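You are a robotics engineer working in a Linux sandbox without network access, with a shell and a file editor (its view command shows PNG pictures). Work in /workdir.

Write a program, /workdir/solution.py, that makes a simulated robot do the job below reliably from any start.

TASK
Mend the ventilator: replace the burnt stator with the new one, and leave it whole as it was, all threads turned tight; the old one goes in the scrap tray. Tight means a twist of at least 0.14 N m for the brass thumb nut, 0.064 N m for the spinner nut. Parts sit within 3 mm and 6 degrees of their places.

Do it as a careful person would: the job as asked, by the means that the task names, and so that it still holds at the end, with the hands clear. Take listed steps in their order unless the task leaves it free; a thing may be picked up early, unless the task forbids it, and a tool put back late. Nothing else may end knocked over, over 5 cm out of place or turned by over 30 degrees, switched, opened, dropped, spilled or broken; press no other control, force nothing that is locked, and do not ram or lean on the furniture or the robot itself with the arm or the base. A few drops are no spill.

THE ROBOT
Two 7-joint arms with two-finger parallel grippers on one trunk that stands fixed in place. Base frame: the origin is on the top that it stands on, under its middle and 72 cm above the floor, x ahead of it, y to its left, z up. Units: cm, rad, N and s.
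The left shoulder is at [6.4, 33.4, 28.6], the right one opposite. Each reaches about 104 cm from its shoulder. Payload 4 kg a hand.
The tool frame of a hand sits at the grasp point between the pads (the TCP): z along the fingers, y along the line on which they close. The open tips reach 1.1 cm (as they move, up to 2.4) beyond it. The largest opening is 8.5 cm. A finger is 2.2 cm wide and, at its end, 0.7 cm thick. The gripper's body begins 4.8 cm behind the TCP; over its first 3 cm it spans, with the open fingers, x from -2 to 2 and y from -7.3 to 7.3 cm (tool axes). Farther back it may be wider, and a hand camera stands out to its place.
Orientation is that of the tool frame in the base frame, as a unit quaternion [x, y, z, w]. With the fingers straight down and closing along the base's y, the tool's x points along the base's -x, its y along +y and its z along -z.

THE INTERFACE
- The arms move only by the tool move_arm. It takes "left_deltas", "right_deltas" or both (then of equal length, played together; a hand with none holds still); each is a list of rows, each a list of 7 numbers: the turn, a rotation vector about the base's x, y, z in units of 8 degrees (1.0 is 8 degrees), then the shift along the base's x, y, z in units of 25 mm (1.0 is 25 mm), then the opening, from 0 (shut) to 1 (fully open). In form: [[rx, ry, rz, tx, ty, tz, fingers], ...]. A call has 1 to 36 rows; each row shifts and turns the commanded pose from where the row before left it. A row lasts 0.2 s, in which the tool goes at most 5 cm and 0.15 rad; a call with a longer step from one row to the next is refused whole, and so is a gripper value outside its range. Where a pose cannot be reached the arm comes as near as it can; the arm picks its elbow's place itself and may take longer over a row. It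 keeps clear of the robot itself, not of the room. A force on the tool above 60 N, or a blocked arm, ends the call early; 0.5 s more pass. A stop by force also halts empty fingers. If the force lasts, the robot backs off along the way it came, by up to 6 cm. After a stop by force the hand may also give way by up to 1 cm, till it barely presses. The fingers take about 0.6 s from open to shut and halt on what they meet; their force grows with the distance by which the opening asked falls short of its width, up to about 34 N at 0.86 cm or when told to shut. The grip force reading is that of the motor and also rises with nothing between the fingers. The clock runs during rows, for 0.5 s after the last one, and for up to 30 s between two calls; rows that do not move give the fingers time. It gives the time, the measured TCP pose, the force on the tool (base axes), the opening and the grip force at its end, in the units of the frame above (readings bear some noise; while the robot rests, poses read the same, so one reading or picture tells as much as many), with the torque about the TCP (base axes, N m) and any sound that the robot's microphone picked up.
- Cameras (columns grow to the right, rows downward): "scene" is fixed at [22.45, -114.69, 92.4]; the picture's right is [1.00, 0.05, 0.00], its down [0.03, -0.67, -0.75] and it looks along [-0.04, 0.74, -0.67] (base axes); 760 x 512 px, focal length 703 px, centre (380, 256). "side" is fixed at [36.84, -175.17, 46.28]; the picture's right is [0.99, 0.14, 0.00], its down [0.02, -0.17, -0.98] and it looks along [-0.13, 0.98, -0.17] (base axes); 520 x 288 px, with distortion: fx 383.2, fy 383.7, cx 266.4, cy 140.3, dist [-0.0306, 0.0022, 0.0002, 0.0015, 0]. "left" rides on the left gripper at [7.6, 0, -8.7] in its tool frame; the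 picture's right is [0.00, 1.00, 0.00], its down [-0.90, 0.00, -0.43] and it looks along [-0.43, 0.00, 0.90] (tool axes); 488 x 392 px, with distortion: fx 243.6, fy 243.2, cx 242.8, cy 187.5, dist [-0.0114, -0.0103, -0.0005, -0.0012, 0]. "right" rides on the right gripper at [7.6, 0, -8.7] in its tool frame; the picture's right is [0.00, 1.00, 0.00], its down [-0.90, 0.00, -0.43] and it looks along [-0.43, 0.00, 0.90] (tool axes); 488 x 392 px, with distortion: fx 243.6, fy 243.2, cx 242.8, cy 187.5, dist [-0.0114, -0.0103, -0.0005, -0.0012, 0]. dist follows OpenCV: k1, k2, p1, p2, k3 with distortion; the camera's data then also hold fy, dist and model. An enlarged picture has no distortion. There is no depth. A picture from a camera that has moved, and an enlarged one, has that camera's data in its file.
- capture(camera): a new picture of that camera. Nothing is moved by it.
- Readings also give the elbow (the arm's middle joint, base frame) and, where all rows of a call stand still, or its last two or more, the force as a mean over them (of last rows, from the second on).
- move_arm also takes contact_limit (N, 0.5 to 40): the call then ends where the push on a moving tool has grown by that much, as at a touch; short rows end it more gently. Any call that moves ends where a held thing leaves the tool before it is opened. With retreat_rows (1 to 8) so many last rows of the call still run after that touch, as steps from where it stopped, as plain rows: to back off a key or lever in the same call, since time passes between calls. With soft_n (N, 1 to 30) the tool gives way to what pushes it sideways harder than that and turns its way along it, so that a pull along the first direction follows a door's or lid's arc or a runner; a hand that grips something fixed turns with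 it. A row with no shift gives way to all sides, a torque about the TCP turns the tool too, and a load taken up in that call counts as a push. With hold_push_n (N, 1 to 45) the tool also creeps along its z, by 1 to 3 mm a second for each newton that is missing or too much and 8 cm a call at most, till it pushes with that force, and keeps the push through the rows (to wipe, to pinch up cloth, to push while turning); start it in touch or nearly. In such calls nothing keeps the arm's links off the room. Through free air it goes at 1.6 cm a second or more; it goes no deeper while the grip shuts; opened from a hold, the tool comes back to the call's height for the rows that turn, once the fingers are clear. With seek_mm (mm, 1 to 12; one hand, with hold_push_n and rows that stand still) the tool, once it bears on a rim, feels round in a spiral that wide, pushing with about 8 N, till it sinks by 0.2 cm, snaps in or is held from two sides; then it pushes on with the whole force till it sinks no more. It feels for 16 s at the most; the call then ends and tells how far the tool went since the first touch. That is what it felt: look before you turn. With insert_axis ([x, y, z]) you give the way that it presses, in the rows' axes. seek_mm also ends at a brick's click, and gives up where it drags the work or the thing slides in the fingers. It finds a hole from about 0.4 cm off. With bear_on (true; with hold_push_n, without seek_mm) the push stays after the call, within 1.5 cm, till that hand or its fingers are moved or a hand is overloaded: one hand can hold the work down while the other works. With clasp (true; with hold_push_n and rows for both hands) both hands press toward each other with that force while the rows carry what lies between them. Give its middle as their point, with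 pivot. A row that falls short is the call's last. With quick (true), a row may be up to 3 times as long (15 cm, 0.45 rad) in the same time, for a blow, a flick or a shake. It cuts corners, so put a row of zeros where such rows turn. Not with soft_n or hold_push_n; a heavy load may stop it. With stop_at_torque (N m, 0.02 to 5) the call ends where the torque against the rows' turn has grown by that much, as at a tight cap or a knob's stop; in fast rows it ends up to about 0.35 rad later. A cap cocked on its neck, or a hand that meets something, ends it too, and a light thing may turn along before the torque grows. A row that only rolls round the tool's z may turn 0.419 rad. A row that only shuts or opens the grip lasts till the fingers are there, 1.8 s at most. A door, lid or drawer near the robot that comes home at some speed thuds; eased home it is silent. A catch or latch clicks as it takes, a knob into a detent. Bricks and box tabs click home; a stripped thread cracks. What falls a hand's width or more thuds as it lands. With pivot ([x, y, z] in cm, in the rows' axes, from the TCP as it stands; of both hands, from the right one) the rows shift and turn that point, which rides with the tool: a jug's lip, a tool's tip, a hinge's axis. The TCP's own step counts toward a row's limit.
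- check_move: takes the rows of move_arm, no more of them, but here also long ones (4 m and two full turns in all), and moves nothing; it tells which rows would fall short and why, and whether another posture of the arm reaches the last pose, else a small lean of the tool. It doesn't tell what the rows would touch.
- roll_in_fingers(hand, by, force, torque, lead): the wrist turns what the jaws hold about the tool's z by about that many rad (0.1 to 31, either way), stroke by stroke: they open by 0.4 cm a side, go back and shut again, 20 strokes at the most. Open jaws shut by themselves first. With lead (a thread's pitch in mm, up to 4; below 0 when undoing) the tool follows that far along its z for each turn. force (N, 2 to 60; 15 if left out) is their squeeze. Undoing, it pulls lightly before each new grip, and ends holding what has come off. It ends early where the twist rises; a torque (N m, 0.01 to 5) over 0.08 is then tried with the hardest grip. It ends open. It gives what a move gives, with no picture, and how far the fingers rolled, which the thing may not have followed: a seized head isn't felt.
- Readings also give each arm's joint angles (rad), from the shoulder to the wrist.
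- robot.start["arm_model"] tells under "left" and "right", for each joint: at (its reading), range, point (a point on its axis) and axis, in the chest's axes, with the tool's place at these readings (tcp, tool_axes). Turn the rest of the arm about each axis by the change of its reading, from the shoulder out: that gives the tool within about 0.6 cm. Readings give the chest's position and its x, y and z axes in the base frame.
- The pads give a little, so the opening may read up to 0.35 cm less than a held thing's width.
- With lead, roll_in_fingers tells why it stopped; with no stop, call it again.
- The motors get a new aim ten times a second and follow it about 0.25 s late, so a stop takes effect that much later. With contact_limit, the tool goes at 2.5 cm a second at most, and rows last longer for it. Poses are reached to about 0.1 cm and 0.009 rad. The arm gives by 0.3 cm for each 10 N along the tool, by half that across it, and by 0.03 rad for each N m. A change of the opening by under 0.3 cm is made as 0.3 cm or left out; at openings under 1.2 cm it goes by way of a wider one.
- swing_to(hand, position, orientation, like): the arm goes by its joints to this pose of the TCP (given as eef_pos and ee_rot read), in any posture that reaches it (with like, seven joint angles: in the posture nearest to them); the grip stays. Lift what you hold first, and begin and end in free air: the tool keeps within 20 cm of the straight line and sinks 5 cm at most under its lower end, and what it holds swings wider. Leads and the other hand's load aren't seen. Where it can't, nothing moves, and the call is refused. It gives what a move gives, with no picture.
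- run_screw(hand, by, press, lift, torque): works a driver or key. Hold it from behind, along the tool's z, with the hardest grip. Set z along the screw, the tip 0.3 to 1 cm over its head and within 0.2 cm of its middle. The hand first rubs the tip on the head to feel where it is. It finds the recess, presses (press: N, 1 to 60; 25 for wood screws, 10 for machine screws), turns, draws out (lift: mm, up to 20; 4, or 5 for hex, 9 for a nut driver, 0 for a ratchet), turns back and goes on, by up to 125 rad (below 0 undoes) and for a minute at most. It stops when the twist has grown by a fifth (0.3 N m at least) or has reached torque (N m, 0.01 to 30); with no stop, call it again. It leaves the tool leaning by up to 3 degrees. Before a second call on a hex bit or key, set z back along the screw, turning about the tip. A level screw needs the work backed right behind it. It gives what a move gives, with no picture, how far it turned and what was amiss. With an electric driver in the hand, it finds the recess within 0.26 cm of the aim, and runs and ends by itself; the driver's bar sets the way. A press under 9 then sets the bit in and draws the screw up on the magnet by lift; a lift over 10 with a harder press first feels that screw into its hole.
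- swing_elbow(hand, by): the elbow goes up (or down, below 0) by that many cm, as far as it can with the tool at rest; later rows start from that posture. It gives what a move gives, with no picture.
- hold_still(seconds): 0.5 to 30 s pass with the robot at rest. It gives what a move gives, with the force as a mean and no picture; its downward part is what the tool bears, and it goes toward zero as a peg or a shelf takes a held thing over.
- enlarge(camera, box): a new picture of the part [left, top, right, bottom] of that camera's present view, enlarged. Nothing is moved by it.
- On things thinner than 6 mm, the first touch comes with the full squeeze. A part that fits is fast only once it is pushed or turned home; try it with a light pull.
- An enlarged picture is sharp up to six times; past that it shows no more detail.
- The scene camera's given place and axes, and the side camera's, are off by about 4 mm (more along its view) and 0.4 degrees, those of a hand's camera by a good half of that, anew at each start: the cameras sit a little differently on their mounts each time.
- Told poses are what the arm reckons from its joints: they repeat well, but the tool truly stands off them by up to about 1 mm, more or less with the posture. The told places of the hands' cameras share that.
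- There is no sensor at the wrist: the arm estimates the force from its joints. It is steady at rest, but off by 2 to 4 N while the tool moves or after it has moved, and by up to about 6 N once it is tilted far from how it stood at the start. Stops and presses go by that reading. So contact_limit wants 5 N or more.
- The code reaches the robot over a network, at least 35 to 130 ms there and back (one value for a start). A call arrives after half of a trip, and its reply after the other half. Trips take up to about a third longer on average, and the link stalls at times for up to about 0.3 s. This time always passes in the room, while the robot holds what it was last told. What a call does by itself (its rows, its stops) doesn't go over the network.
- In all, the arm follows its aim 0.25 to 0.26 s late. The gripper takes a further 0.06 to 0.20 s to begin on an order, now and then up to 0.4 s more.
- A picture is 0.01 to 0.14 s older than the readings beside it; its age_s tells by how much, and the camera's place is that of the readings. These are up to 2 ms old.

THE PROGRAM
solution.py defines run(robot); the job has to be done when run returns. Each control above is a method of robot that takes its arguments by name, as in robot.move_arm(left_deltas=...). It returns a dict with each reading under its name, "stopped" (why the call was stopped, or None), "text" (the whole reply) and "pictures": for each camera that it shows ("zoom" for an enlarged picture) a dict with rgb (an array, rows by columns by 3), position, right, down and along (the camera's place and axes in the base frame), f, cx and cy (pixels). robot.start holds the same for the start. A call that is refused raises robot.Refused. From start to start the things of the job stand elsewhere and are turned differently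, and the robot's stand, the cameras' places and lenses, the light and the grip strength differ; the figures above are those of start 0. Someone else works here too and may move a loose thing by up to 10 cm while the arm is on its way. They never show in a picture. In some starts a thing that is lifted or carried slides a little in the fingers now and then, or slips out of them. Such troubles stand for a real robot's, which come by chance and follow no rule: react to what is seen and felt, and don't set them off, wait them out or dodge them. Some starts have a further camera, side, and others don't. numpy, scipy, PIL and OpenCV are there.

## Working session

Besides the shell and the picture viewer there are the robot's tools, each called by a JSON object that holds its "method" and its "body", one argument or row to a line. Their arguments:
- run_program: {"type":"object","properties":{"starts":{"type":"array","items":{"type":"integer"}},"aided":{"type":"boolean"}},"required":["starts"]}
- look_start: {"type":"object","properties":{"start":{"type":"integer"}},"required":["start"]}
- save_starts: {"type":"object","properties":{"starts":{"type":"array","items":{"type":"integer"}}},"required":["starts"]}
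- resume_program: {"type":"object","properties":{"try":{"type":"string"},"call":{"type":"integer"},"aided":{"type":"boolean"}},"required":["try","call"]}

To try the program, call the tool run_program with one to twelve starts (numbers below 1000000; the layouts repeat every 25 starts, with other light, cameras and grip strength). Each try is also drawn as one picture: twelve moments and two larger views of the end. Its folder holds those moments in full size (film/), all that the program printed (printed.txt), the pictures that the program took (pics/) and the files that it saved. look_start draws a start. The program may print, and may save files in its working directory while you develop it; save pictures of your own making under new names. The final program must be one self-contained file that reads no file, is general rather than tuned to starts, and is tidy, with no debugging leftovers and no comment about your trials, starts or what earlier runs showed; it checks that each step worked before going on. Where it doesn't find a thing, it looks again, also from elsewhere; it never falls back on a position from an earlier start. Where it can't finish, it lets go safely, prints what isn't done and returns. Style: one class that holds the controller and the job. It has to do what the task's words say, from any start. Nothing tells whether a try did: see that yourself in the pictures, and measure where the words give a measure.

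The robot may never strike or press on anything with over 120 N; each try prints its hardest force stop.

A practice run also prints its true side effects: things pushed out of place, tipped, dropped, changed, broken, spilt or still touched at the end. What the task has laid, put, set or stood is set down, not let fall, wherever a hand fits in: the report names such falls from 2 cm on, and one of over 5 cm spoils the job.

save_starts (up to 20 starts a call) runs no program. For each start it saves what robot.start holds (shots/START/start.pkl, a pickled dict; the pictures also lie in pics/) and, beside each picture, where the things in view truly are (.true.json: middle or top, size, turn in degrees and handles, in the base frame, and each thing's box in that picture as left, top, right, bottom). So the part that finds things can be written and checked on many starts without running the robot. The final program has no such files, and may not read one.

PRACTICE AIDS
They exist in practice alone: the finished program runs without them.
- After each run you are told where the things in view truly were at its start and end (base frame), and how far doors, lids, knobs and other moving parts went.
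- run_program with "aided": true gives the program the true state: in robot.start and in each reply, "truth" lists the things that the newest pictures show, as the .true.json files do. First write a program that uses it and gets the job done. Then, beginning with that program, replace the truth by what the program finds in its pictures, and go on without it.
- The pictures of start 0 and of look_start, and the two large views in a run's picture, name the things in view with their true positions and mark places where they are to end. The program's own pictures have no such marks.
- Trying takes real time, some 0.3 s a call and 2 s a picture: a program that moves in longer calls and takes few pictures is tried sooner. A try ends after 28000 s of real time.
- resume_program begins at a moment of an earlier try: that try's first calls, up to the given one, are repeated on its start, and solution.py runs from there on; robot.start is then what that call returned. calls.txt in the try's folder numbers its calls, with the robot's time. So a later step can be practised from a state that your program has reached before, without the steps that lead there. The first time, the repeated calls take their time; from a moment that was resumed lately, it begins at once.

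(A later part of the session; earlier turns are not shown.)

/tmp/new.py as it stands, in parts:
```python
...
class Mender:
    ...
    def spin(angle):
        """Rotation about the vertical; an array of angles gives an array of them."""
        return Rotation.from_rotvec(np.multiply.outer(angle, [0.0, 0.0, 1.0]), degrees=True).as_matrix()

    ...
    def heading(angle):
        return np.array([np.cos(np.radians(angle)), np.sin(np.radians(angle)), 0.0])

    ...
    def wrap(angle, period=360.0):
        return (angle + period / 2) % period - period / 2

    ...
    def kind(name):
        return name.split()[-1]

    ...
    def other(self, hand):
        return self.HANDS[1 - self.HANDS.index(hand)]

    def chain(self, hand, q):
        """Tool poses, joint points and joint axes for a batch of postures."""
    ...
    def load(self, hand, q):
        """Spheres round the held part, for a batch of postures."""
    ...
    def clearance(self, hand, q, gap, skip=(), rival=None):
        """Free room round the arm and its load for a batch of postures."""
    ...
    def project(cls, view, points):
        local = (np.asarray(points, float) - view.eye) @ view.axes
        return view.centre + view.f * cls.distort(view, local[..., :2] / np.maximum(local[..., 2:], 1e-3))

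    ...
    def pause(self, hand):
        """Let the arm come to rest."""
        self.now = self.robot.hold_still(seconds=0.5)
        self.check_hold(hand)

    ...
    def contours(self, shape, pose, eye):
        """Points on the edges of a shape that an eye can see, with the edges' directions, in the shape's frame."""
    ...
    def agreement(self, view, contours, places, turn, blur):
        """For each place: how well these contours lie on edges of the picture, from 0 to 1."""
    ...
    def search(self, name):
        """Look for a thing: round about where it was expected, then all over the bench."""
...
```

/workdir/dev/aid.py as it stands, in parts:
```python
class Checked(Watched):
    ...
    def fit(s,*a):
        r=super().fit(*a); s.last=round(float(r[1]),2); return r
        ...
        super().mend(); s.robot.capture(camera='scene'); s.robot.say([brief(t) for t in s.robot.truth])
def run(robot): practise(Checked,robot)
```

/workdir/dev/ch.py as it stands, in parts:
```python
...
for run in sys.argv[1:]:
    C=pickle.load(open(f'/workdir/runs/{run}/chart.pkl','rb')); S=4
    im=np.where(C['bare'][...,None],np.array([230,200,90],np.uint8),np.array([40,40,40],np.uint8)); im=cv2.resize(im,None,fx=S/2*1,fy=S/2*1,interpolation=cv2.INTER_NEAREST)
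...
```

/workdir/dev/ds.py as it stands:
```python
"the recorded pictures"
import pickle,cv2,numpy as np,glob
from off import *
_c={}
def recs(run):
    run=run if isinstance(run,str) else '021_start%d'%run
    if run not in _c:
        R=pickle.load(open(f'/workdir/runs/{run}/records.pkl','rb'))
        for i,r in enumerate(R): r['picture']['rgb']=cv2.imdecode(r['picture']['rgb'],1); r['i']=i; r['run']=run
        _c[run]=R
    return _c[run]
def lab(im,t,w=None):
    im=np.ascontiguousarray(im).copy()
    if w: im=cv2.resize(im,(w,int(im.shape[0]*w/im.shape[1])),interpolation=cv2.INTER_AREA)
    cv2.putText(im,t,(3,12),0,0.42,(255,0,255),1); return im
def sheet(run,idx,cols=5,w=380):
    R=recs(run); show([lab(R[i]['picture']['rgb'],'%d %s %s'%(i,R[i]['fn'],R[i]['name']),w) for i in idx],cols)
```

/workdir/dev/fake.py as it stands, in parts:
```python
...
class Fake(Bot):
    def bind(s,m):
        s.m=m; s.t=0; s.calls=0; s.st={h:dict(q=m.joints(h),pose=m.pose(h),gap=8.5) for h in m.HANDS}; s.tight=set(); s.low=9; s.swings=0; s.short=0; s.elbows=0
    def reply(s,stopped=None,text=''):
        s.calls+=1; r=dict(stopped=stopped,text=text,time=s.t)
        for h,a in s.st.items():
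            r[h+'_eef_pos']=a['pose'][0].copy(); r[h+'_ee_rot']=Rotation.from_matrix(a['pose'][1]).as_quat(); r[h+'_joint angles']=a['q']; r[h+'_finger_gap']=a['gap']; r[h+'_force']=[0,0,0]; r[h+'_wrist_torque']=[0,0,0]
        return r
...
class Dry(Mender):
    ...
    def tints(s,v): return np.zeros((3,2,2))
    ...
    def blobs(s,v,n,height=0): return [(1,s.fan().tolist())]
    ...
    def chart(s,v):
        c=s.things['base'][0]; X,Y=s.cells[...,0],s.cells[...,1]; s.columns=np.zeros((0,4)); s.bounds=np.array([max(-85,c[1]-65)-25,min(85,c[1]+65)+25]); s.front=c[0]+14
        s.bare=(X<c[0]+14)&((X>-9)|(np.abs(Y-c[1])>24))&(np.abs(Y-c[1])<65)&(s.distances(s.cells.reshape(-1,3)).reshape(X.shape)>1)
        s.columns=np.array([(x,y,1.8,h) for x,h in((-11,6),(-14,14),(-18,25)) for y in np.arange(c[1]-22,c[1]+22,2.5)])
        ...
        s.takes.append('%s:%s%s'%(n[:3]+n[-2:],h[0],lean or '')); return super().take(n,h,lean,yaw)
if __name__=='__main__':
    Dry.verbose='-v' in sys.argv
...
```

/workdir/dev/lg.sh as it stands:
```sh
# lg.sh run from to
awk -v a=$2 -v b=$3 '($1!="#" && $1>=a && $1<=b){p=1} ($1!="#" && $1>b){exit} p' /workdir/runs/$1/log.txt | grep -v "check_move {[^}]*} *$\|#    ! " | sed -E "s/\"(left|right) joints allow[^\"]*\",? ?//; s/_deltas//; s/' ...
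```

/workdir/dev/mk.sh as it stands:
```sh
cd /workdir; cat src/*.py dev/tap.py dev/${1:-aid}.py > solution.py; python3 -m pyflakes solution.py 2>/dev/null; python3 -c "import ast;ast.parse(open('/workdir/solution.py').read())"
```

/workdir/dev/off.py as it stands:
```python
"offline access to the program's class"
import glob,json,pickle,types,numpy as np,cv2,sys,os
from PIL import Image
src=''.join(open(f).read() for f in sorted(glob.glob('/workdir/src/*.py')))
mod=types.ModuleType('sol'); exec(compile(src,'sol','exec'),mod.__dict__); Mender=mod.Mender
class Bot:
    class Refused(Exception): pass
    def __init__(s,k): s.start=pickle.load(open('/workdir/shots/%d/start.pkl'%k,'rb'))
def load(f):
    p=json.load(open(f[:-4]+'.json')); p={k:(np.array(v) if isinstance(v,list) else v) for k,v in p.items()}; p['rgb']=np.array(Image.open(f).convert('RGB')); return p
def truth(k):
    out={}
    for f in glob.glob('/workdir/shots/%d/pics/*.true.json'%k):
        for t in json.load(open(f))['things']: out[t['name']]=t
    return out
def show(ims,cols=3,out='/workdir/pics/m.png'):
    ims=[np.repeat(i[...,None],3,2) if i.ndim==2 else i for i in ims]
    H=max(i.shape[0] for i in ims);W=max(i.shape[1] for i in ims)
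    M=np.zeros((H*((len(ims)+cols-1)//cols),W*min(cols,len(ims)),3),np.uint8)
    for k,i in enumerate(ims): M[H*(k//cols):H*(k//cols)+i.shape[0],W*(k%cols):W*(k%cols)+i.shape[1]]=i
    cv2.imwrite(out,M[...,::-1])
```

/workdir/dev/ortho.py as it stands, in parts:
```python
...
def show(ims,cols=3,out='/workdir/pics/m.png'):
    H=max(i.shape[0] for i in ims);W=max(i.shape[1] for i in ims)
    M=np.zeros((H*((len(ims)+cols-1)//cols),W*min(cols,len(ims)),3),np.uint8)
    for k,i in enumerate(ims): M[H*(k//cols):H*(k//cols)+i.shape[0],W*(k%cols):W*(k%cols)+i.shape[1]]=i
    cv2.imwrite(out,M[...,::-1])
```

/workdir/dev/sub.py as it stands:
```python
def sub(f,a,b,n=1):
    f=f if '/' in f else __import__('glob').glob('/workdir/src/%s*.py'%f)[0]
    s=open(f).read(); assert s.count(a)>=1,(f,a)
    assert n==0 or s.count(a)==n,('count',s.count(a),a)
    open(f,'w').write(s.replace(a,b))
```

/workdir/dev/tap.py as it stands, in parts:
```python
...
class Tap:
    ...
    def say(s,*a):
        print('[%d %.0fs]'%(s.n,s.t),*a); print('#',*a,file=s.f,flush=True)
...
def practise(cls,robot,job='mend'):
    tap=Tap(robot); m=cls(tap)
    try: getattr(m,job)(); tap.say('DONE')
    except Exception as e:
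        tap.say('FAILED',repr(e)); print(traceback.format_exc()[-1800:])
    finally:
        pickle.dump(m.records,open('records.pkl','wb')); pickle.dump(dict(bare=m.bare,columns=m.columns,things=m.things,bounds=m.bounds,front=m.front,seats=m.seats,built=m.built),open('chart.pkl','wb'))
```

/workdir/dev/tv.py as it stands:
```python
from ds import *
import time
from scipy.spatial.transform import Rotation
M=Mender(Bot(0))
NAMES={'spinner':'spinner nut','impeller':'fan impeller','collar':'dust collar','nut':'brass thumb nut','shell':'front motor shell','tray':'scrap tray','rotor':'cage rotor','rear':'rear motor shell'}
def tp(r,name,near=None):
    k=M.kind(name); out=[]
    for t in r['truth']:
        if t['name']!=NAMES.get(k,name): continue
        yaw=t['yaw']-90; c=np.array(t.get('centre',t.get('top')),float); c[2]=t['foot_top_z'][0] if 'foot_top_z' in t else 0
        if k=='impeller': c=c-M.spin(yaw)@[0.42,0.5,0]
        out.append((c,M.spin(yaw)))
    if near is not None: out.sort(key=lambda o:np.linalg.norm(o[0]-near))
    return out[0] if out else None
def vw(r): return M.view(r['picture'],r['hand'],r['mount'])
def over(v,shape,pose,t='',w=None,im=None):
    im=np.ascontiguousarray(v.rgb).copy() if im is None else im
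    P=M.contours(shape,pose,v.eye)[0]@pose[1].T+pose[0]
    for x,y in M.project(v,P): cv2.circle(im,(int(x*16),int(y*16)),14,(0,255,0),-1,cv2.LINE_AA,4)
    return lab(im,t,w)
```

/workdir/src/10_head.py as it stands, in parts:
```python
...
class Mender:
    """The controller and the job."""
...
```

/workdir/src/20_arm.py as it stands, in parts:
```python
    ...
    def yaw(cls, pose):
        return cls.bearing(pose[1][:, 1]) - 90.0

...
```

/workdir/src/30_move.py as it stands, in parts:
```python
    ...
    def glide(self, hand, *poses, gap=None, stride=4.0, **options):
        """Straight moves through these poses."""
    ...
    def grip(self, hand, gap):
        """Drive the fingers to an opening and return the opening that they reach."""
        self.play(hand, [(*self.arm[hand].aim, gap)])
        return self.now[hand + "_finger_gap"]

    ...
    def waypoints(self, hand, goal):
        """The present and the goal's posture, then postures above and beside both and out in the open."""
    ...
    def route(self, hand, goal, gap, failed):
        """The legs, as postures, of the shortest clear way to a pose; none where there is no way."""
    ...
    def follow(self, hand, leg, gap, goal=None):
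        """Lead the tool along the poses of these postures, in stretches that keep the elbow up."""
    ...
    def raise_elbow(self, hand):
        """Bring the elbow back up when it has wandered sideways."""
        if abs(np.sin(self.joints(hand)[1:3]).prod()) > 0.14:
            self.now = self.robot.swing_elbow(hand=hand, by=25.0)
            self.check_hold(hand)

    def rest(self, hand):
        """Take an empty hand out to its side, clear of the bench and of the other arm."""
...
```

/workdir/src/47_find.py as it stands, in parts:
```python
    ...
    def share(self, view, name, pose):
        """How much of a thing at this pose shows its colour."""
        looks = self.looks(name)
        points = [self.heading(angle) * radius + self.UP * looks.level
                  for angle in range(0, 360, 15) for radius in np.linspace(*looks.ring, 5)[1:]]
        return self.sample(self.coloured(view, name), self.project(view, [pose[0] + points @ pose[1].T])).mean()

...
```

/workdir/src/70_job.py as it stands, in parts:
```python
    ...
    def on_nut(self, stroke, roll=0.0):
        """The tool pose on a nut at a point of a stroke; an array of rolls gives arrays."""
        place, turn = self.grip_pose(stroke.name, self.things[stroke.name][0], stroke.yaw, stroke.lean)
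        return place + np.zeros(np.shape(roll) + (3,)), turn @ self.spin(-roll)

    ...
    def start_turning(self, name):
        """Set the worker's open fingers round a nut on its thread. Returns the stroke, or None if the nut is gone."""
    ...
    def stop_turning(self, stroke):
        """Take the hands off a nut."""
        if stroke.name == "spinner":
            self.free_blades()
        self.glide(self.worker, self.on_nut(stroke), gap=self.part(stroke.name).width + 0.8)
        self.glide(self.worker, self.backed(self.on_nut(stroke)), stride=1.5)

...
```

View /workdir/pics/m.png

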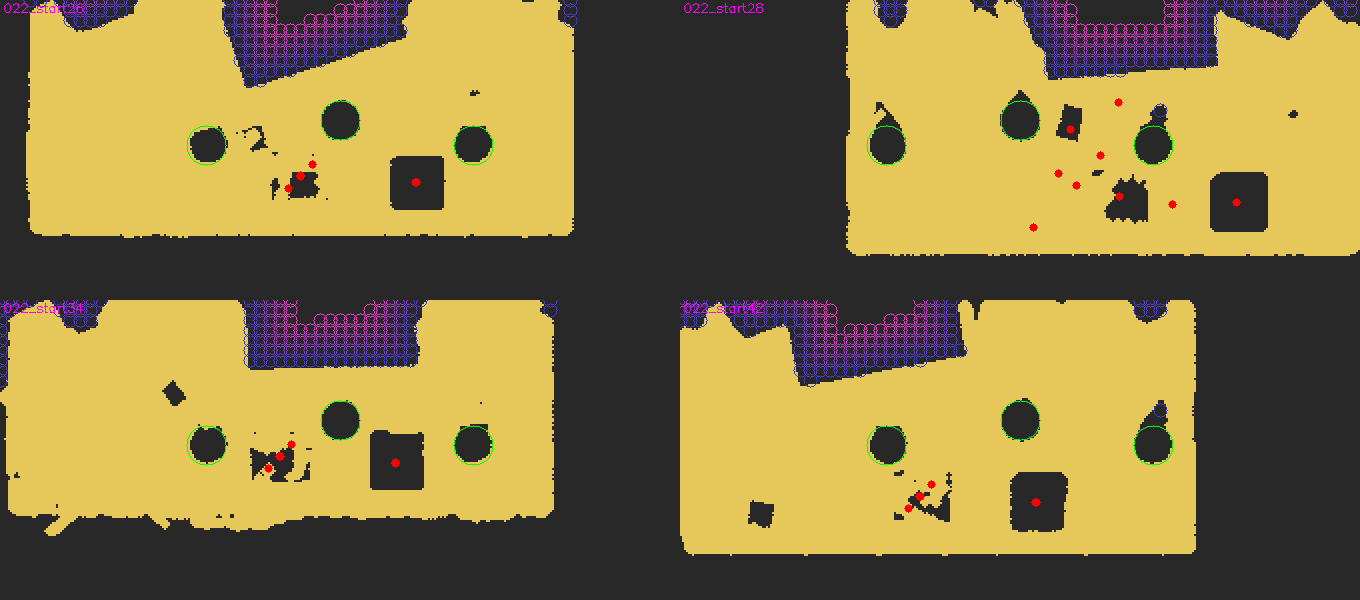

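View /workdir/runs/022_start34/film.png

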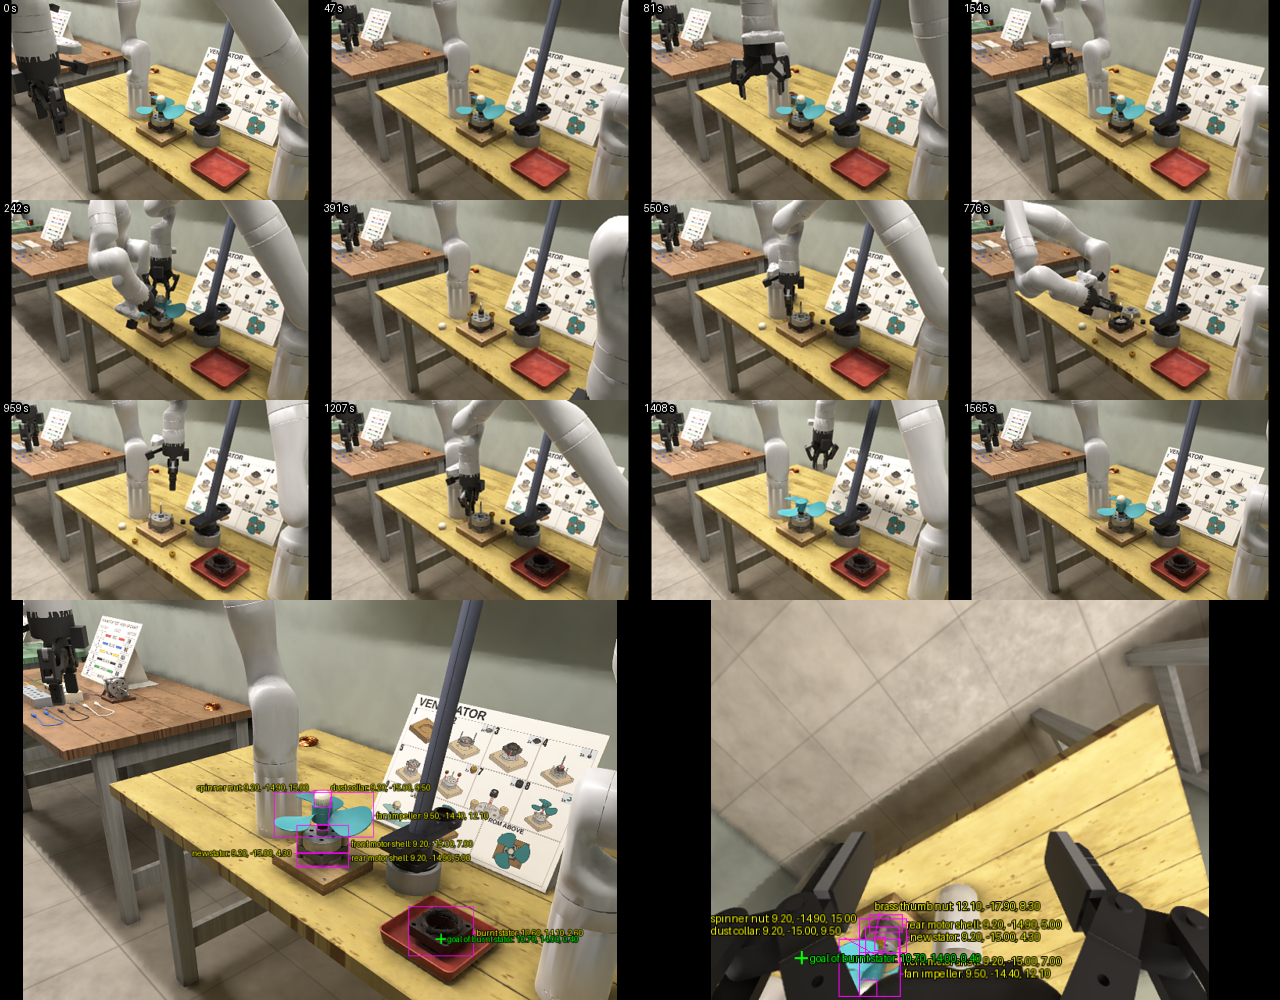

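```bash
cd /workdir/dev && bash lg.sh 022_start28 372 392 250; grep "left" ../runs/022_start28/log.txt | grep " p\[" | tail -1 | cut -c1-250; cat > b2.py <<'E'
from fake import *
import pickle,re
def replica(run,k,worker):
    b=Fake(k); m=Mender(b); b.bind(m)
    C=pickle.load(open(f'/workdir/runs/{run}/chart.pkl','rb'))
    for a in C: setattr(m,a,C[a])
    m.worker,m.helper=worker,m.other(worker)
    L=open(f'/workdir/runs/{run}/log.txt').read().split('\n')
    for h in m.HANDS:
        l=[l for l in L if h in l[:60] and ' p[' in l][-1]; q=np.array(eval(re.search(r' q(\[.*?\])',l)[1])); gap=float(re.search(r'gap([\d.]+)',l)[1])
        p,R=m.chain(h,q[None])[:2]; pose=(np.array(eval(re.search(r' p(\[.*?\])',l)[1])),R[0])
        b.st[h].update(q=q,pose=pose,gap=gap); m.arm[h].aim=pose; m.arm[h].gap=gap
    m.now=b.reply(); return m,b
if __name__=='__main__':
    m,b=replica('022_start28',3,'right')
    for gap in (8.5,3.5,0):
        n=m.waypoints('right',m.arm['right'].home); print(gap,m.clearance('right',n,gap).round(1),len(m.route('right',m.arm['right'].home,gap,[])))
    print(m.chain('right',n)[0].round(0))
E
python3 b2.py
```

```text
372 719.9 move_arm {right: 1} p[19.14,24.98,10.07] yaw45 F[0.1,0.0,-2.6] T[-0.14,-0.16,-0.11] gap2.12 q[1.27,0.87,-0.16,1.2,0.14,1.08,-0.65] 
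373 725.7 move_arm {right: 26} p[19.1,24.96,18.91] yaw45 F[0.9,0.5,-3.0] T[-0.1,0.35,-0.09] gap2.12 q[1.27,0.78,-0.17,1.08,0.13,1.29,-0.64] 
374 726.5 move_arm {right: 1} p[19.12,24.94,20.05] yaw45 F[0.9,1.2,-1.5] T[-0.2,0.4,-0.04] gap2.12 q[1.27,0.77,-0.17,1.06,0.13,1.32,-0.63] 
# set_down right [-4.5,26.0,0.0] 105.06
# unwind right
#     unwind -> False
# set_down right [-4.5,24.5,0.0] 135.22
376 731.0 move_arm {right: 7} p[22.12,17.94,30.04] yaw45 F[1.3,0.1,-1.9] T[0.06,0.14,-0.02] gap2.12 q[1.16,0.57,-0.19,1.11,0.1,1.47,-0.55] 
378 734.2 move_arm {right: 12} p[9.52,14.51,27.36] yaw135 F[0.4,1.1,-1.3] T[-0.08,0.17,-0.11] gap2.12 q[1.13,0.49,-0.59,1.41,0.28,1.32,0.63] 
379 735.5 swing_elbow {hand: right,by: 25.0} p[9.52,14.53,27.35] yaw135 F[0.0,1.0,-2.0] T[-0.16,0.07,-0.1] gap2.12 q[1.25,0.46,-0.39,1.41,0.18,1.3,0.71] [right hand out of reach,approached as far as the arm can: row 1]
381 737.8 move_arm {right: 7} p[-1.48,17.49,19.33] yaw135 F[2.5,-0.9,-3.8] T[0.15,0.27,-0.09] gap2.12 q[1.49,0.61,-0.39,1.44,0.24,1.14,0.45] 
382 739.1 swing_elbow {hand: right,by: 25.0} p[-1.47,17.5,19.36] yaw135 F[0.9,-1.4,-4.5] T[0.23,0.0,-0.04] gap2.12 q[1.64,0.58,-0.14,1.45,0.09,1.12,0.58] [right hand out of reach,approached as far as the arm can: row 1]
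384 742.0 move_arm {right: 7} p[-4.52,24.47,9.44] yaw135 F[-1.1,1.5,-2.9] T[-0.28,-0.3,-0.2] gap2.12 q[1.7,0.85,-0.1,1.26,0.1,1.03,0.55] 
385 743.1 hold_still {seconds: 0.5} 
386 743.1 enlarge {camera: right,box: [109,113,381,331]} [1.77 times; it has an f,cx and cy of its own]
#    held shell True 0.55 moved [0.04,-0.01,0.0] tilt 0.2 err [0.04,-0.03,-0.03] -0.3 tilt 0 rec 49
387 744.8 move_arm {right: 1,contact_limit: 9} p[-4.47,24.47,8.49] yaw135 F[-0.8,0.5,-2.7] T[-0.09,-0.09,-0.05] gap2.12 q[1.7,0.86,-0.1,1.27,0.1,1.01,0.55] 
388 747.8 move_arm {right: 10,contact_limit: 6} p[-4.48,24.55,4.86] yaw135 F[0.5,1.4,0.7] T[-0.27,0.02,0.03] gap2.12 q[1.7,0.91,-0.1,1.3,0.11,0.94,0.54] ["stopped in row 10 (right hand): CONTACT
389 748.8 move_arm {right: 1} p[-4.47,24.55,4.86] yaw135 F[0.5,1.7,-0.5] T[-0.2,0.1,0.06] gap3.55 q[1.7,0.91,-0.1,1.3,0.11,0.94,0.54] 
390 751.1 move_arm {right: 8} p[-4.49,24.48,15.81] yaw135 F[-0.3,0.6,-1.9] T[-0.12,-0.06,-0.12] gap3.55 q[1.69,0.78,-0.13,1.19,0.1,1.18,0.55] 
391 752.2 hold_still {seconds: 0.5} 
392 752.2 enlarge {camera: right,box: [162,88,327,221]} [2.93 times; it has an f,cx and cy of its own]
#    inspect shell True 0.73 [-4.46,24.52,0.0] err [-0.06,-0.08,0.0] -0.3 tilt 0  rec 50
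# take burnt stator left -60 180.06
# unwind right
#     unwind -> False
# take burnt stator left -60 180.06
# unwind right
#     unwind -> False
# take burnt stator left -60 180.06
# unwind right
#     unwind -> False
# take burnt stator left -60 180.06
# unwind right
#     unwind -> False
# take burnt stator left -60 180.06
# unwind right
#     unwind -> False
# take burnt stator left -60 180.06
# unwind right
#     unwind -> False
# take burnt stator left -60 180.06
# unwind right
#     unwind -> False
# take burnt stator left -60 180.06
# unwind right
#     unwind -> False
# take burnt stator left -60 180.06
# unwind right
#     unwind -> False
# take burnt stator left -60 180.06
# unwind right
#     unwind -> False
# FAILED RuntimeError(handling the burnt stator failed again and again)
167 293.2 move_arm {'left_deltas': 15} p[37.95, 55.06, 31.96] yaw34 F[-1.1, 0.0, -1.1] T[-0.21, -0.1, -0.08] gap8.53 q[-0.59, 0.2, 0.02, 1.6, -0.0, 1.35, 0.02] 
8.5 [ 0.8  4.9  0.1  0.   1.4 -3.  -1.7 -3.9  4.4  6.8 11.8 21.  12.1 10.1
  4.9 22.9 24.3 22.1 19.5  5.   4.9  4.9  4.9 11.9 -2.1 16.2 20.9 12.6
 13.   2.9 22.9 24.3 22.8 20.9  2.9] 0
3.5 [ 1.3  4.9  0.6  1.7  3.1 -1.8 -1.7 -3.   5.9  6.8 11.8 21.5 13.4 10.1
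  5.4 22.9 24.3 22.1 19.5  5.5  4.9  4.9  4.9 11.9 -2.1 16.2 21.5 13.8
 13.   2.9 22.9 24.3 23.2 20.9  2.9] 3
0 [ 1.7  4.9  1.   2.3  3.7 -1.2 -1.7 -2.7  6.3  6.8 11.8 21.9 13.7 10.1
  5.6 22.9 24.3 22.1 19.5  5.7  4.9  4.9  4.9 11.9 -2.1 16.2 21.8 14.1
 13.   2.9 22.9 24.3 23.5 20.9  2.9] 2
[[ -4.  24.  16.]
 [ 38. -55.  32.]
 [ -4.  24.  21.]
 [ -4.  24.  26.]
 [ -4.  24.  33.]
 [  2.  24.  24.]
 [  8.  24.  32.]
 [ -1.  31.  26.]
 [ -1.  17.  26.]
 [ 10.  14.  34.]
 [ 28.  15.  32.]
 [ 28.  -3.  32.]
 [ 28. -21.  32.]
 [ 28. -39.  32.]
 [ 28. -57.  32.]
 [ 42.  15.  32.]
 [ 42.  -3.  32.]
 [ 42. -21.  32.]
 [ 42. -39.  32.]
 [ 42. -57.  32.]
 [ 38. -55.  37.]
 [ 38. -55.  42.]
 [ 44. -55.  40.]
 [ 41. -48.  42.]
 [ 41. -62.  42.]
 [ 28.  15.  32.]
 [ 28.  -3.  32.]
 [ 28. -21.  32.]
 [ 28. -39.  32.]
 [ 28. -57.  32.]
 [ 42.  15.  32.]
 [ 42.  -3.  32.]
 [ 42. -21.  32.]
 [ 42. -39.  32.]
 [ 42. -57.  32.]]
```

```bash
cd /workdir/dev && cat > t10.py <<'E'
from tv import *
ims=[]
def prep(r):
    M.arm[r['hand']].tint=r['tint']; M.built=r['built']; M.things=r['things']; M.seats=r['seats']; return vw(r)
for run,i in(('022_start28',38),('022_start28',40),('022_start28',43),('022_start28',47)):
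    r=recs(run)[i]; v=prep(r); p=tp(r,r['name'],r['guess'][0]); t=np.dstack(M.tints(v)); 
    pts=np.array([p[0]+M.heading(a)*0.7+[0,0,1.8] for a in range(0,360,20)]); px=M.project(v,pts).round().astype(int)
    print(i,r['tint'].round(2),np.percentile(t[px[:,1],px[:,0]]-np.r_[r['tint'],0],(10,50,90),axis=0).round(2).T.tolist(),M.share(v,r['name'],p))
    ims.append(over(v,'nut',p,str(i),380))
for run,i in(('022_start26',85),('022_start34',79),('022_start26',86),('022_start26',90)):
    r=recs(run)[i]; v=prep(r); fr=M.spin(M.yaw(r['tool'])+180)
    f,a=M.fit([v],'spinner',r['guess'],(0.9,.15,.9,0,12),fr); f0,a0=M.fit([v],'spinner',r['guess'],(0.9,.15,0,0),fr); print(run,i,a,a0)
    ims.append(over(v,'spinner',f0,str(i),380))
show(ims,4)
E
python3 t10.py
```

```text
38 [0.12 0.5 ] [[-0.11, -0.05, -0.04], [0.07, 0.17, 0.2], [5.28, 5.29, 5.37]] 0.14257812
40 [0.12 0.5 ] [[-0.11, -0.06, -0.04], [0.08, 0.17, 0.2], [5.28, 5.3, 5.37]] 0.14677937
43 [0.12 0.5 ] [[0.08, 0.09, 0.09], [0.35, 0.39, 0.4], [4.93, 4.97, 5.03]] 1.0
47 [0.12 0.5 ] [[0.09, 0.11, 0.12], [0.41, 0.43, 0.48], [4.64, 4.71, 4.75]] 1.0
022_start26 85 0.44485936485415184 0.32546514652002356
022_start34 79 0.4146387941178645 0.3578393630416503
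022_start26 86 0.4079522305891133 0.411691841008635
022_start26 90 0.44314672777843683 0.34498049320457574
```

View /workdir/pics/m.png

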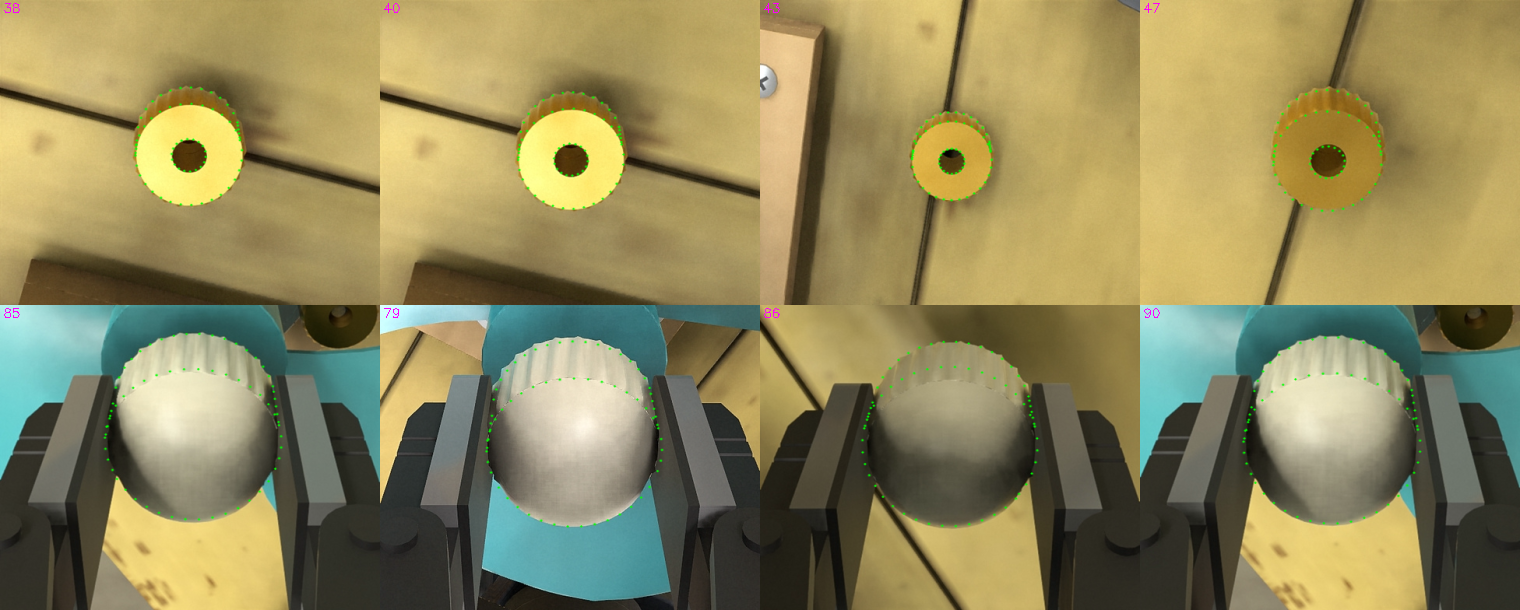

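```bash
cd /workdir/dev && cat > t11.py <<'E'
from tv import *
from scipy.optimize import minimize
S=[]
for run in ('022_start26','022_start28','022_start34','022_start42'):
    for r in recs(run):
        if r['name']=='spinner' and r['fn'] in('inspect','held'):
            p=tp(r,'spinner'); t=[t for t in r['truth'] if t['name']=='spinner nut'][0]
            if t['tilt']==0: S.append((r,vw(r),p))
print(len(S))
def setm(x):
    M.SHAPES['spinner']=[(0,0,x[0],x[4],x[1])]; M.DOME=(x[2],x[3])
def cost(x):
    setm(x); tot=[]
    for r,v,p in S:
        c=M.contours('spinner',p,v.eye); g=np.arange(-.14,.15,.02); sh=np.array([(a,b,0) for a in g for b in g])
        tot.append(M.agreement(v,c,p[0]+sh,p[1],2.0).max())
    return -np.mean(tot)
x=np.array([1.57,1.3,0.6,1.72,0.0]); print(cost(x))
res=minimize(cost,x,method='Nelder-Mead',options=dict(initial_simplex=x+0.06*np.eye(6,5,-1),maxfev=250)); print(res.x.round(3),res.fun)
setm(res.x)
for r,v,p in S:
    if r['fn']=='held':
        fr=M.spin(M.yaw(r['tool'])+180); f,a=M.fit([v],'spinner',r['guess'],(0.9,.15,.9,0,12),fr); f0,a0=M.fit([v],'spinner',r['guess'],(0.9,.15,0,0),fr)
        print(r['run'],r['i'],round(a,2),round(a0,2),(f[0]-p[0]).round(2),round(np.degrees(np.arccos(min(1,f[1][2,2]))),1),(f0[0]-p[0]).round(2))
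show([over(v,'spinner',M.fit([v],'spinner',p,(.3,.3,0))[0],str(r['i']),380) for r,v,p in S[:12]],4)
E
python3 t11.py
```

```text
30
-0.4499626549194761
[ 1.546  1.332  0.609  1.765 -0.066] -0.47322546664161014
022_start26 85 0.42 0.4 [0.06 0.04 0.04] 1.1 [0.05 0.05 0.07]
022_start26 90 0.41 0.42 [ 0.02  0.08 -0.01] 10.6 [-0.03 -0.02 -0.01]
022_start34 79 0.44 0.42 [-0.05  0.18  0.11] 11.4 [-0.06  0.12  0.04]
022_start34 84 0.45 0.41 [ 0.06  0.12 -0.  ] 0.6 [0.04 0.08 0.08]
022_start42 87 0.44 0.42 [-0.1  -0.05 -0.09] 1.8 [-0.07 -0.03  0.05]
```

View /workdir/pics/m.png

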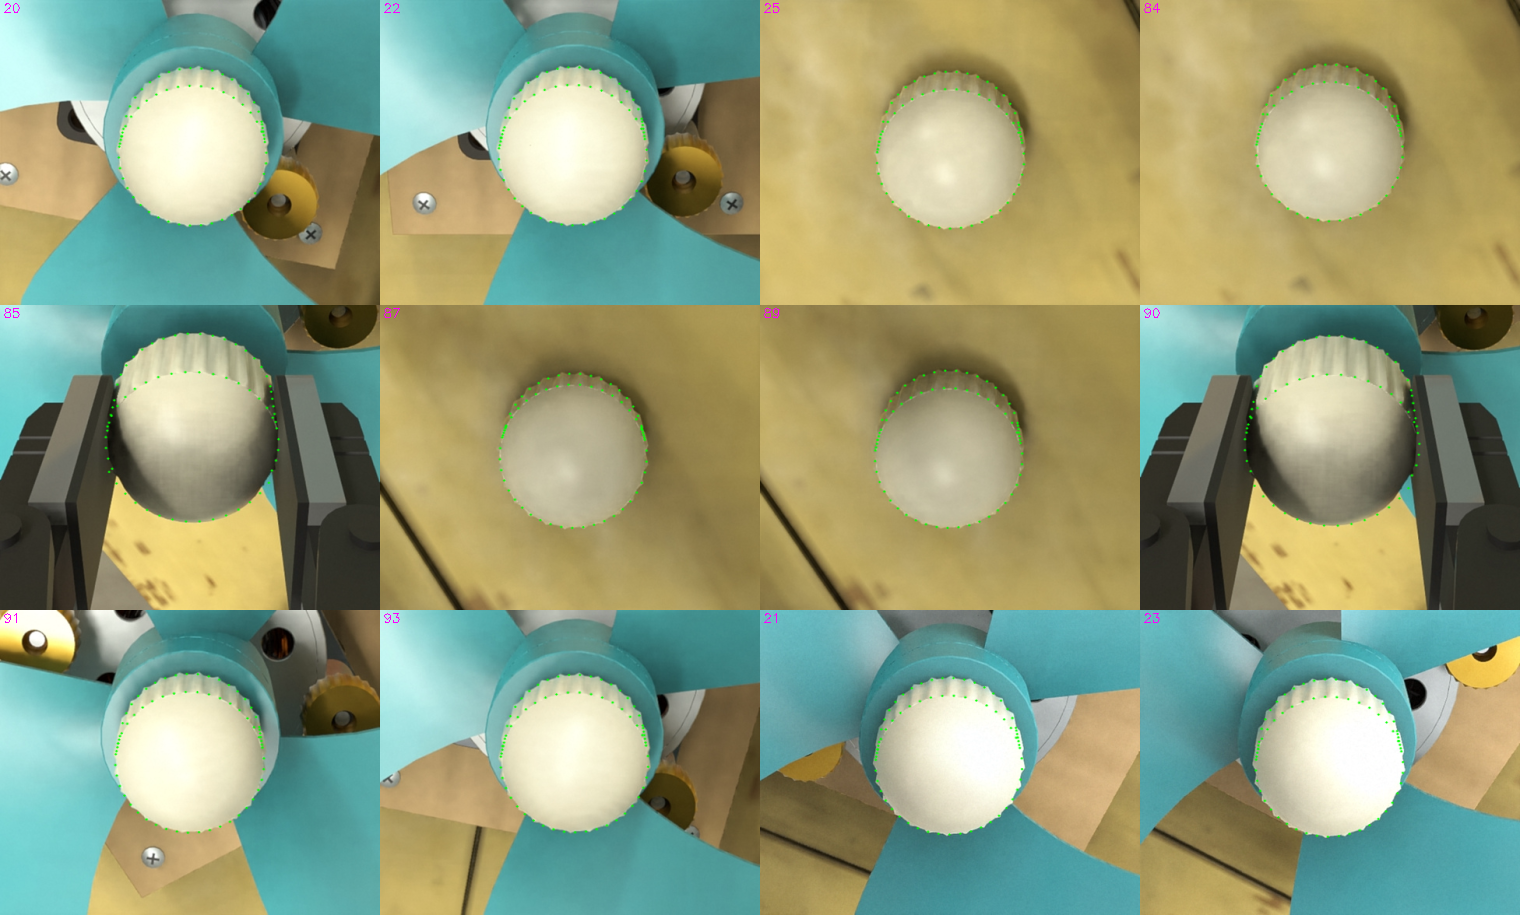

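```bash
cd /workdir/dev && python3 - <<'E'
from sub import sub
sub('10','"spinner": [(0, 0, 1.57, 0.0, 1.3)]','"spinner": [(0, 0, 1.55, -0.05, 1.33)]')
sub('10','DOME = (0.6, 1.72)','DOME = (0.61, 1.76)')
sub('10','"nut": ((0.11, 0.5), (0.14, 0.32)','"nut": ((0.06, 0.48), (0.19, 0.35)')
sub('47','(0.9, 0.15, 0.9, twist, 12), frame)','(0.9, 0.15, 0.9, twist, 0 if kind == "spinner" else 12), frame)')
sub('47','abs(tilt) < (3.0 if kind != "spinner" else 7.0)','abs(tilt) < 3.0')
sub('10','held=None, barred=[],\n','held=None, barred=[], trail=[],\n')
sub('30','''        """The present and the goal's posture, then postures above and beside both and out in the open."""''','''        """The present and the goal's posture, then some passed lately, some near both and some out in the open."""''')
sub('30','nodes = list(ends)','nodes = ends + arm.trail[-5:]')
sub('30','''            self.raise_elbow(hand)
        return True
''','''            self.raise_elbow(hand)
        self.arm[hand].trail.append(leg[[0, -1]])
        return True
''')
sub('30','''        gap = arm.gap if gap is None else gap
        self.raise_elbow(hand)
        for attempt in range(7):
            legs = self.route(hand, goal, self.now[hand + "_finger_gap"] if arm.held else gap, failed)
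            for leg in legs:
                if not self.follow(hand, leg, gap, goal if leg is legs[-1] else None):
                    failed.append(leg)
                    break
            else:
                if legs:
                    return
''','''        gap = arm.gap if gap is None else gap
        self.raise_elbow(hand)
        for attempt in range(7):
            narrow = min(gap, arm.gap)
            width = self.now[hand + "_finger_gap"] if arm.held else narrow
            legs = self.route(hand, goal, width, failed, 1.3) or self.route(hand, goal, width, failed, 0.5)
            for leg in legs:
                if not self.follow(hand, leg, narrow, goal if leg is legs[-1] else None):
                    failed.append(leg)
                    break
            else:
                if legs:
                    if gap != narrow:
                        self.grip(hand, gap)
                    return
''')
sub('30','def route(self, hand, goal, gap, failed):','def route(self, hand, goal, gap, failed, margin):')
sub('30','np.minimum(1.3, np.minimum(room[a]','np.minimum(margin, np.minimum(room[a]')
E
cat > t12.py <<'E'
from tv import *
for run in ('022_start26','022_start28','022_start34','022_start42'):
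    sh=[];fb=[]
    for r in recs(run):
        M.arm[r['hand']].tint=r['tint']; v=vw(r)
        if r['fn']=='inspect' and M.kind(r['name'])=='nut':
            p=tp(r,r['name'],r['guess'][0])
            if p and np.linalg.norm(p[0]-r['guess'][0])<1: sh.append(round(float(M.share(v,r['name'],p)),2))
        if r['fn']=='snap' and r['i']>8:
            B=M.blobs(v,'first nut'); T=[np.array(t['centre']) for t in r['truth'] if 'brass' in t['name']]
            fb+=[(r['i'],round(float(a),2),np.round(p[:2]).tolist()) for a,p in B if all(np.linalg.norm((p-t)[:2])>1.5 for t in T)]
    print(run,sh,len(fb),sorted(fb,key=lambda f:-f[1])[:8])
E
python3 t12.py
```

```text
022_start26 [1.0, 1.0, 0.99, 0.99, 0.99, 0.96, 0.96, 0.95, 1.0, 0.95, 0.97, 0.99, 0.99, 0.99] 19 [(12, 0.78, [12.0, -5.0]), (21, 0.76, [10.0, -4.0]), (79, 0.7, [15.0, -4.0]), (23, 0.64, [10.0, -5.0]), (30, 0.64, [15.0, -4.0]), (18, 0.63, [18.0, 2.0]), (11, 0.54, [8.0, -6.0]), (27, 0.54, [10.0, -5.0])]
022_start28 [0.68, 0.64, 0.72, 0.71, 1.0, 1.0, 1.0, 1.0] 13 [(41, 0.86, [18.0, 33.0]), (14, 0.75, [16.0, 30.0]), (11, 0.72, [15.0, 30.0]), (28, 0.48, [21.0, 20.0]), (17, 0.44, [25.0, 25.0]), (24, 0.43, [21.0, 20.0]), (10, 0.37, [14.0, 31.0]), (12, 0.34, [13.0, 28.0])]
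022_start34 [1.0, 1.0, 1.0, 0.95, 0.94, 1.0, 1.0, 0.98, 0.94, 0.99, 1.0, 1.0] 17 [(9, 0.87, [-11.0, 28.0]), (21, 0.67, [5.0, -9.0]), (19, 0.66, [12.0, -12.0]), (11, 0.54, [-10.0, 25.0]), (12, 0.5, [7.0, -9.0]), (11, 0.46, [3.0, -10.0]), (13, 0.44, [5.0, -14.0]), (23, 0.29, [3.0, -10.0])]
022_start42 [1.0, 1.0, 1.0, 0.98, 0.97, 1.0, 1.0, 0.78, 1.0, 0.92, 0.94, 1.0, 0.99, 0.99] 13 [(84, 0.72, [21.0, -29.0]), (14, 0.67, [15.0, -19.0]), (20, 0.67, [22.0, -21.0]), (89, 0.67, [21.0, -30.0]), (21, 0.66, [25.0, -28.0]), (15, 0.59, [16.0, -24.0]), (29, 0.45, [20.0, -29.0]), (23, 0.39, [12.0, -20.0])]
```

```bash
cd /workdir/dev && grep -n "left the tool\|thud" ../runs/021_start3/log.txt | cut -c1-420; n=$(grep "left the tool" ../runs/021_start3/log.txt | grep -v "^#" | head -1 | cut -d' ' -f1); bash lg.sh 021_start3 $((n-16)) $((n+1)) 330
```

```text
769:447 846.1 move_arm {'left_deltas': 8} p[10.17, 16.45, 13.45] yaw155 F[-1.1, 1.1, 1.0] T[-0.16, -0.36, -0.25] gap6.24 q[0.54, 0.62, -0.35, 2.15, -0.17, 1.14, 2.81] ["left joints allow a turn about the tool's z of: [2.269, -6.283]", 'stopped in row 7 (left hand): the held thing left the tool; the commanded pose is now the measured one']
770:#    ! move_arm ["left joints allow a turn about the tool's z of: [2.269, -6.283]", 'stopped in row 7 (left hand): the held thing left the tool; the commanded pose is now the measured one']
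772:448 847.5 move_arm {'left_deltas': 4} p[10.16, 16.51, 18.47] yaw155 F[-1.3, -2.6, -0.2] T[0.43, -0.28, -0.7] gap6.24 q[0.51, 0.49, -0.38, 2.11, -0.19, 1.31, 2.79] ["left joints allow a turn about the tool's z of: [2.443, -6.283]", 'heard: thud']
773:#    ! move_arm ["left joints allow a turn about the tool's z of: [2.443, -6.283]", 'heard: thud']
431 828.0 move_arm {left: 4} p[11.9,15.65,15.69] yaw155 F[-0.1,0.6,1.8] T[-0.05,-0.36,-0.24] gap8.53 q[0.42,0.62,-0.51,2.06,-0.09,1.25,2.7] 
432 829.2 swing_elbow {hand: left,by: 25.0} p[11.95,15.66,15.68] yaw155 F[-0.8,0.9,1.6] T[-0.01,-0.43,-0.22] gap8.53 q[0.5,0.6,-0.4,2.07,-0.14,1.26,2.77] [left hand out of reach,approached as far as the arm can: row 1]
434 830.7 move_arm {left: 3} p[1.44,15.57,12.99] yaw136 F[-1.2,-0.6,1.8] T[-0.1,-0.35,-0.34] gap8.53 q[0.85,0.67,-0.52,2.16,-0.14,1.08,2.64] 
435 832.9 swing_elbow {hand: left,by: 25.0} p[1.49,15.55,12.98] yaw136 F[-1.2,-0.5,2.0] T[-0.09,-0.29,-0.33] gap8.53 q[0.86,0.66,-0.5,2.16,-0.16,1.08,2.65] [left hand out of reach,approached as far as the arm can: row 1]
436 834.0 hold_still {seconds: 0.5} 
437 834.0 enlarge {camera: left,box: [156,150,329,289]} [2.80 times; it has an f,cx and cy of its own]
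#    inspect new stator [-1.4 18.5  0. ] new stato [-1.4,18.5,2.2] y-134 t0
439 835.2 move_arm {left: 2} p[0.61,16.4,9.04] yaw136 F[-0.3,0.7,1.7] T[-0.14,-0.37,-0.29] gap8.53 q[0.89,0.77,-0.48,2.21,-0.13,0.93,2.65] 
440 838.4 move_arm {left: 13,contact_limit: 9} p[-0.67,17.52,3.16] yaw136 F[-0.2,-1.1,2.5] T[-0.04,-0.37,-0.33] gap8.53 q[0.95,0.93,-0.44,2.25,-0.1,0.72,2.67] 
441 839.2 move_arm {left: 1} p[-0.56,17.61,3.14] yaw136 F[-0.3,-1.2,2.5] T[-0.01,-0.38,-0.39] gap8.53 q[0.94,0.93,-0.43,2.26,-0.1,0.71,2.67] 
442 840.1 move_arm {left: 1} p[-0.46,17.63,3.25] yaw136 F[-0.7,-1.4,3.3] T[-0.06,-0.47,-0.44] gap8.53 q[0.94,0.93,-0.43,2.26,-0.1,0.72,2.67] 
443 841.3 move_arm {left: 1} p[-0.46,17.61,3.25] yaw136 F[-1.1,-2.2,2.9] T[-0.15,-0.49,-0.41] gap7.39 q[0.94,0.93,-0.43,2.26,-0.1,0.72,2.67] 
444 842.7 move_arm {left: 4} p[-0.52,17.66,7.27] yaw136 F[-0.2,-1.5,-5.1] T[0.18,-0.2,-0.55] gap7.39 q[0.91,0.82,-0.48,2.26,-0.12,0.83,2.64] 
# insert left 181.0
445 844.1 swing_elbow {hand: left,by: 25.0} p[-0.52,17.67,7.2] yaw136 F[0.2,-0.1,-4.8] T[0.01,-0.13,-0.34] gap7.39 q[1.1,0.76,-0.22,2.27,-0.32,0.87,2.9] [left hand out of reach,approached as far as the arm can: row 1]
447 846.1 move_arm {left: 8} p[10.17,16.45,13.45] yaw155 F[-1.1,1.1,1.0] T[-0.16,-0.36,-0.25] gap6.24 q[0.54,0.62,-0.35,2.15,-0.17,1.14,2.81] [stopped in row 7 (left hand): the held thing left the tool; the commanded pose is now the measured one]
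# recover new stator
448 847.5 move_arm {left: 4} p[10.16,16.51,18.47] yaw155 F[-1.3,-2.6,-0.2] T[0.43,-0.28,-0.7] gap6.24 q[0.51,0.49,-0.38,2.11,-0.19,1.31,2.79] [heard: thud]
# search new stator
```

```bash
cd /workdir/dev && cat aid.py | sed 's/^def run(robot): practise(Checked,robot)//' > aid2.py && cat >> aid2.py <<'E'
class KeyTest(Checked):
    def yaws(s):
        s.robot.capture(camera=s.worker); T={t['name']:t['yaw'] for t in s.robot.truth}
        if 'cage rotor' not in T:
            s.robot.capture(camera='scene'); T.update({t['name']:t['yaw'] for t in s.robot.truth})
        return [T.get(n) for n in('cage rotor','fan impeller','spinner nut')]
    def mend(s):
        super().mend(); s.robot.say('JOB DONE')
        k=s.start_turning('spinner'); h=s.worker
        s.glide(h,s.on_nut(k,-40),gap=3.9); s.grip(h,2.6); s.pause(h); s.robot.say('key',-40,s.yaws(),s.now[h+'_wrist_torque'])
        for roll in range(-32,50,8):
            s.glide(h,s.on_nut(k,roll)); s.pause(h); y=s.yaws(); s.robot.say('key',roll,y,s.now[h+'_wrist_torque'],s.now[s.helper+'_force'])
            if None not in y and s.wrap(y[2]-y[1]-first)>19 if roll>-32 else False: break
            if roll==-32: first=y[2]-y[1]
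        s.grip(h,4.0); s.stop_turning(k); s.robot.say('key end',s.yaws())
        for h in s.HANDS: s.rest(h)
def run(robot): practise(KeyTest,robot)
E
python3 fake.py 3 9 19 && bash mk.sh aid2
```

```text
3 [19.2, 25.0] [1.8, 12.5, 2.2]  calib views left 7;  calib views right 11; -> ok t 1162 calls 579 swings 2 short 0 elbows 45 cpu 12 takes 17 8stroke(-39,4,84) buror:l-60 newor:r newor:l-60 8stroke(-39,4,84)
9 [9.2, -15.0] [-6.2, -40.8, 2.2]  calib views right 7;  calib views left 11; -> ok t 1077 calls 561 swings 3 short 0 elbows 31 cpu 16 takes 14 imper:l-18 buror:r-60 newor:r-60 imper:l-18
19 [19.2, 25.0] [0.5, 16.2, 2.2]  calib views left 7;  calib views right 11; -> ok t 1169 calls 574 swings 3 short 0 elbows 49 cpu 12 takes 17 8stroke(-39,4,84) buror:l-60 newor:r newor:l-47 8stroke(-39,4,84)
```

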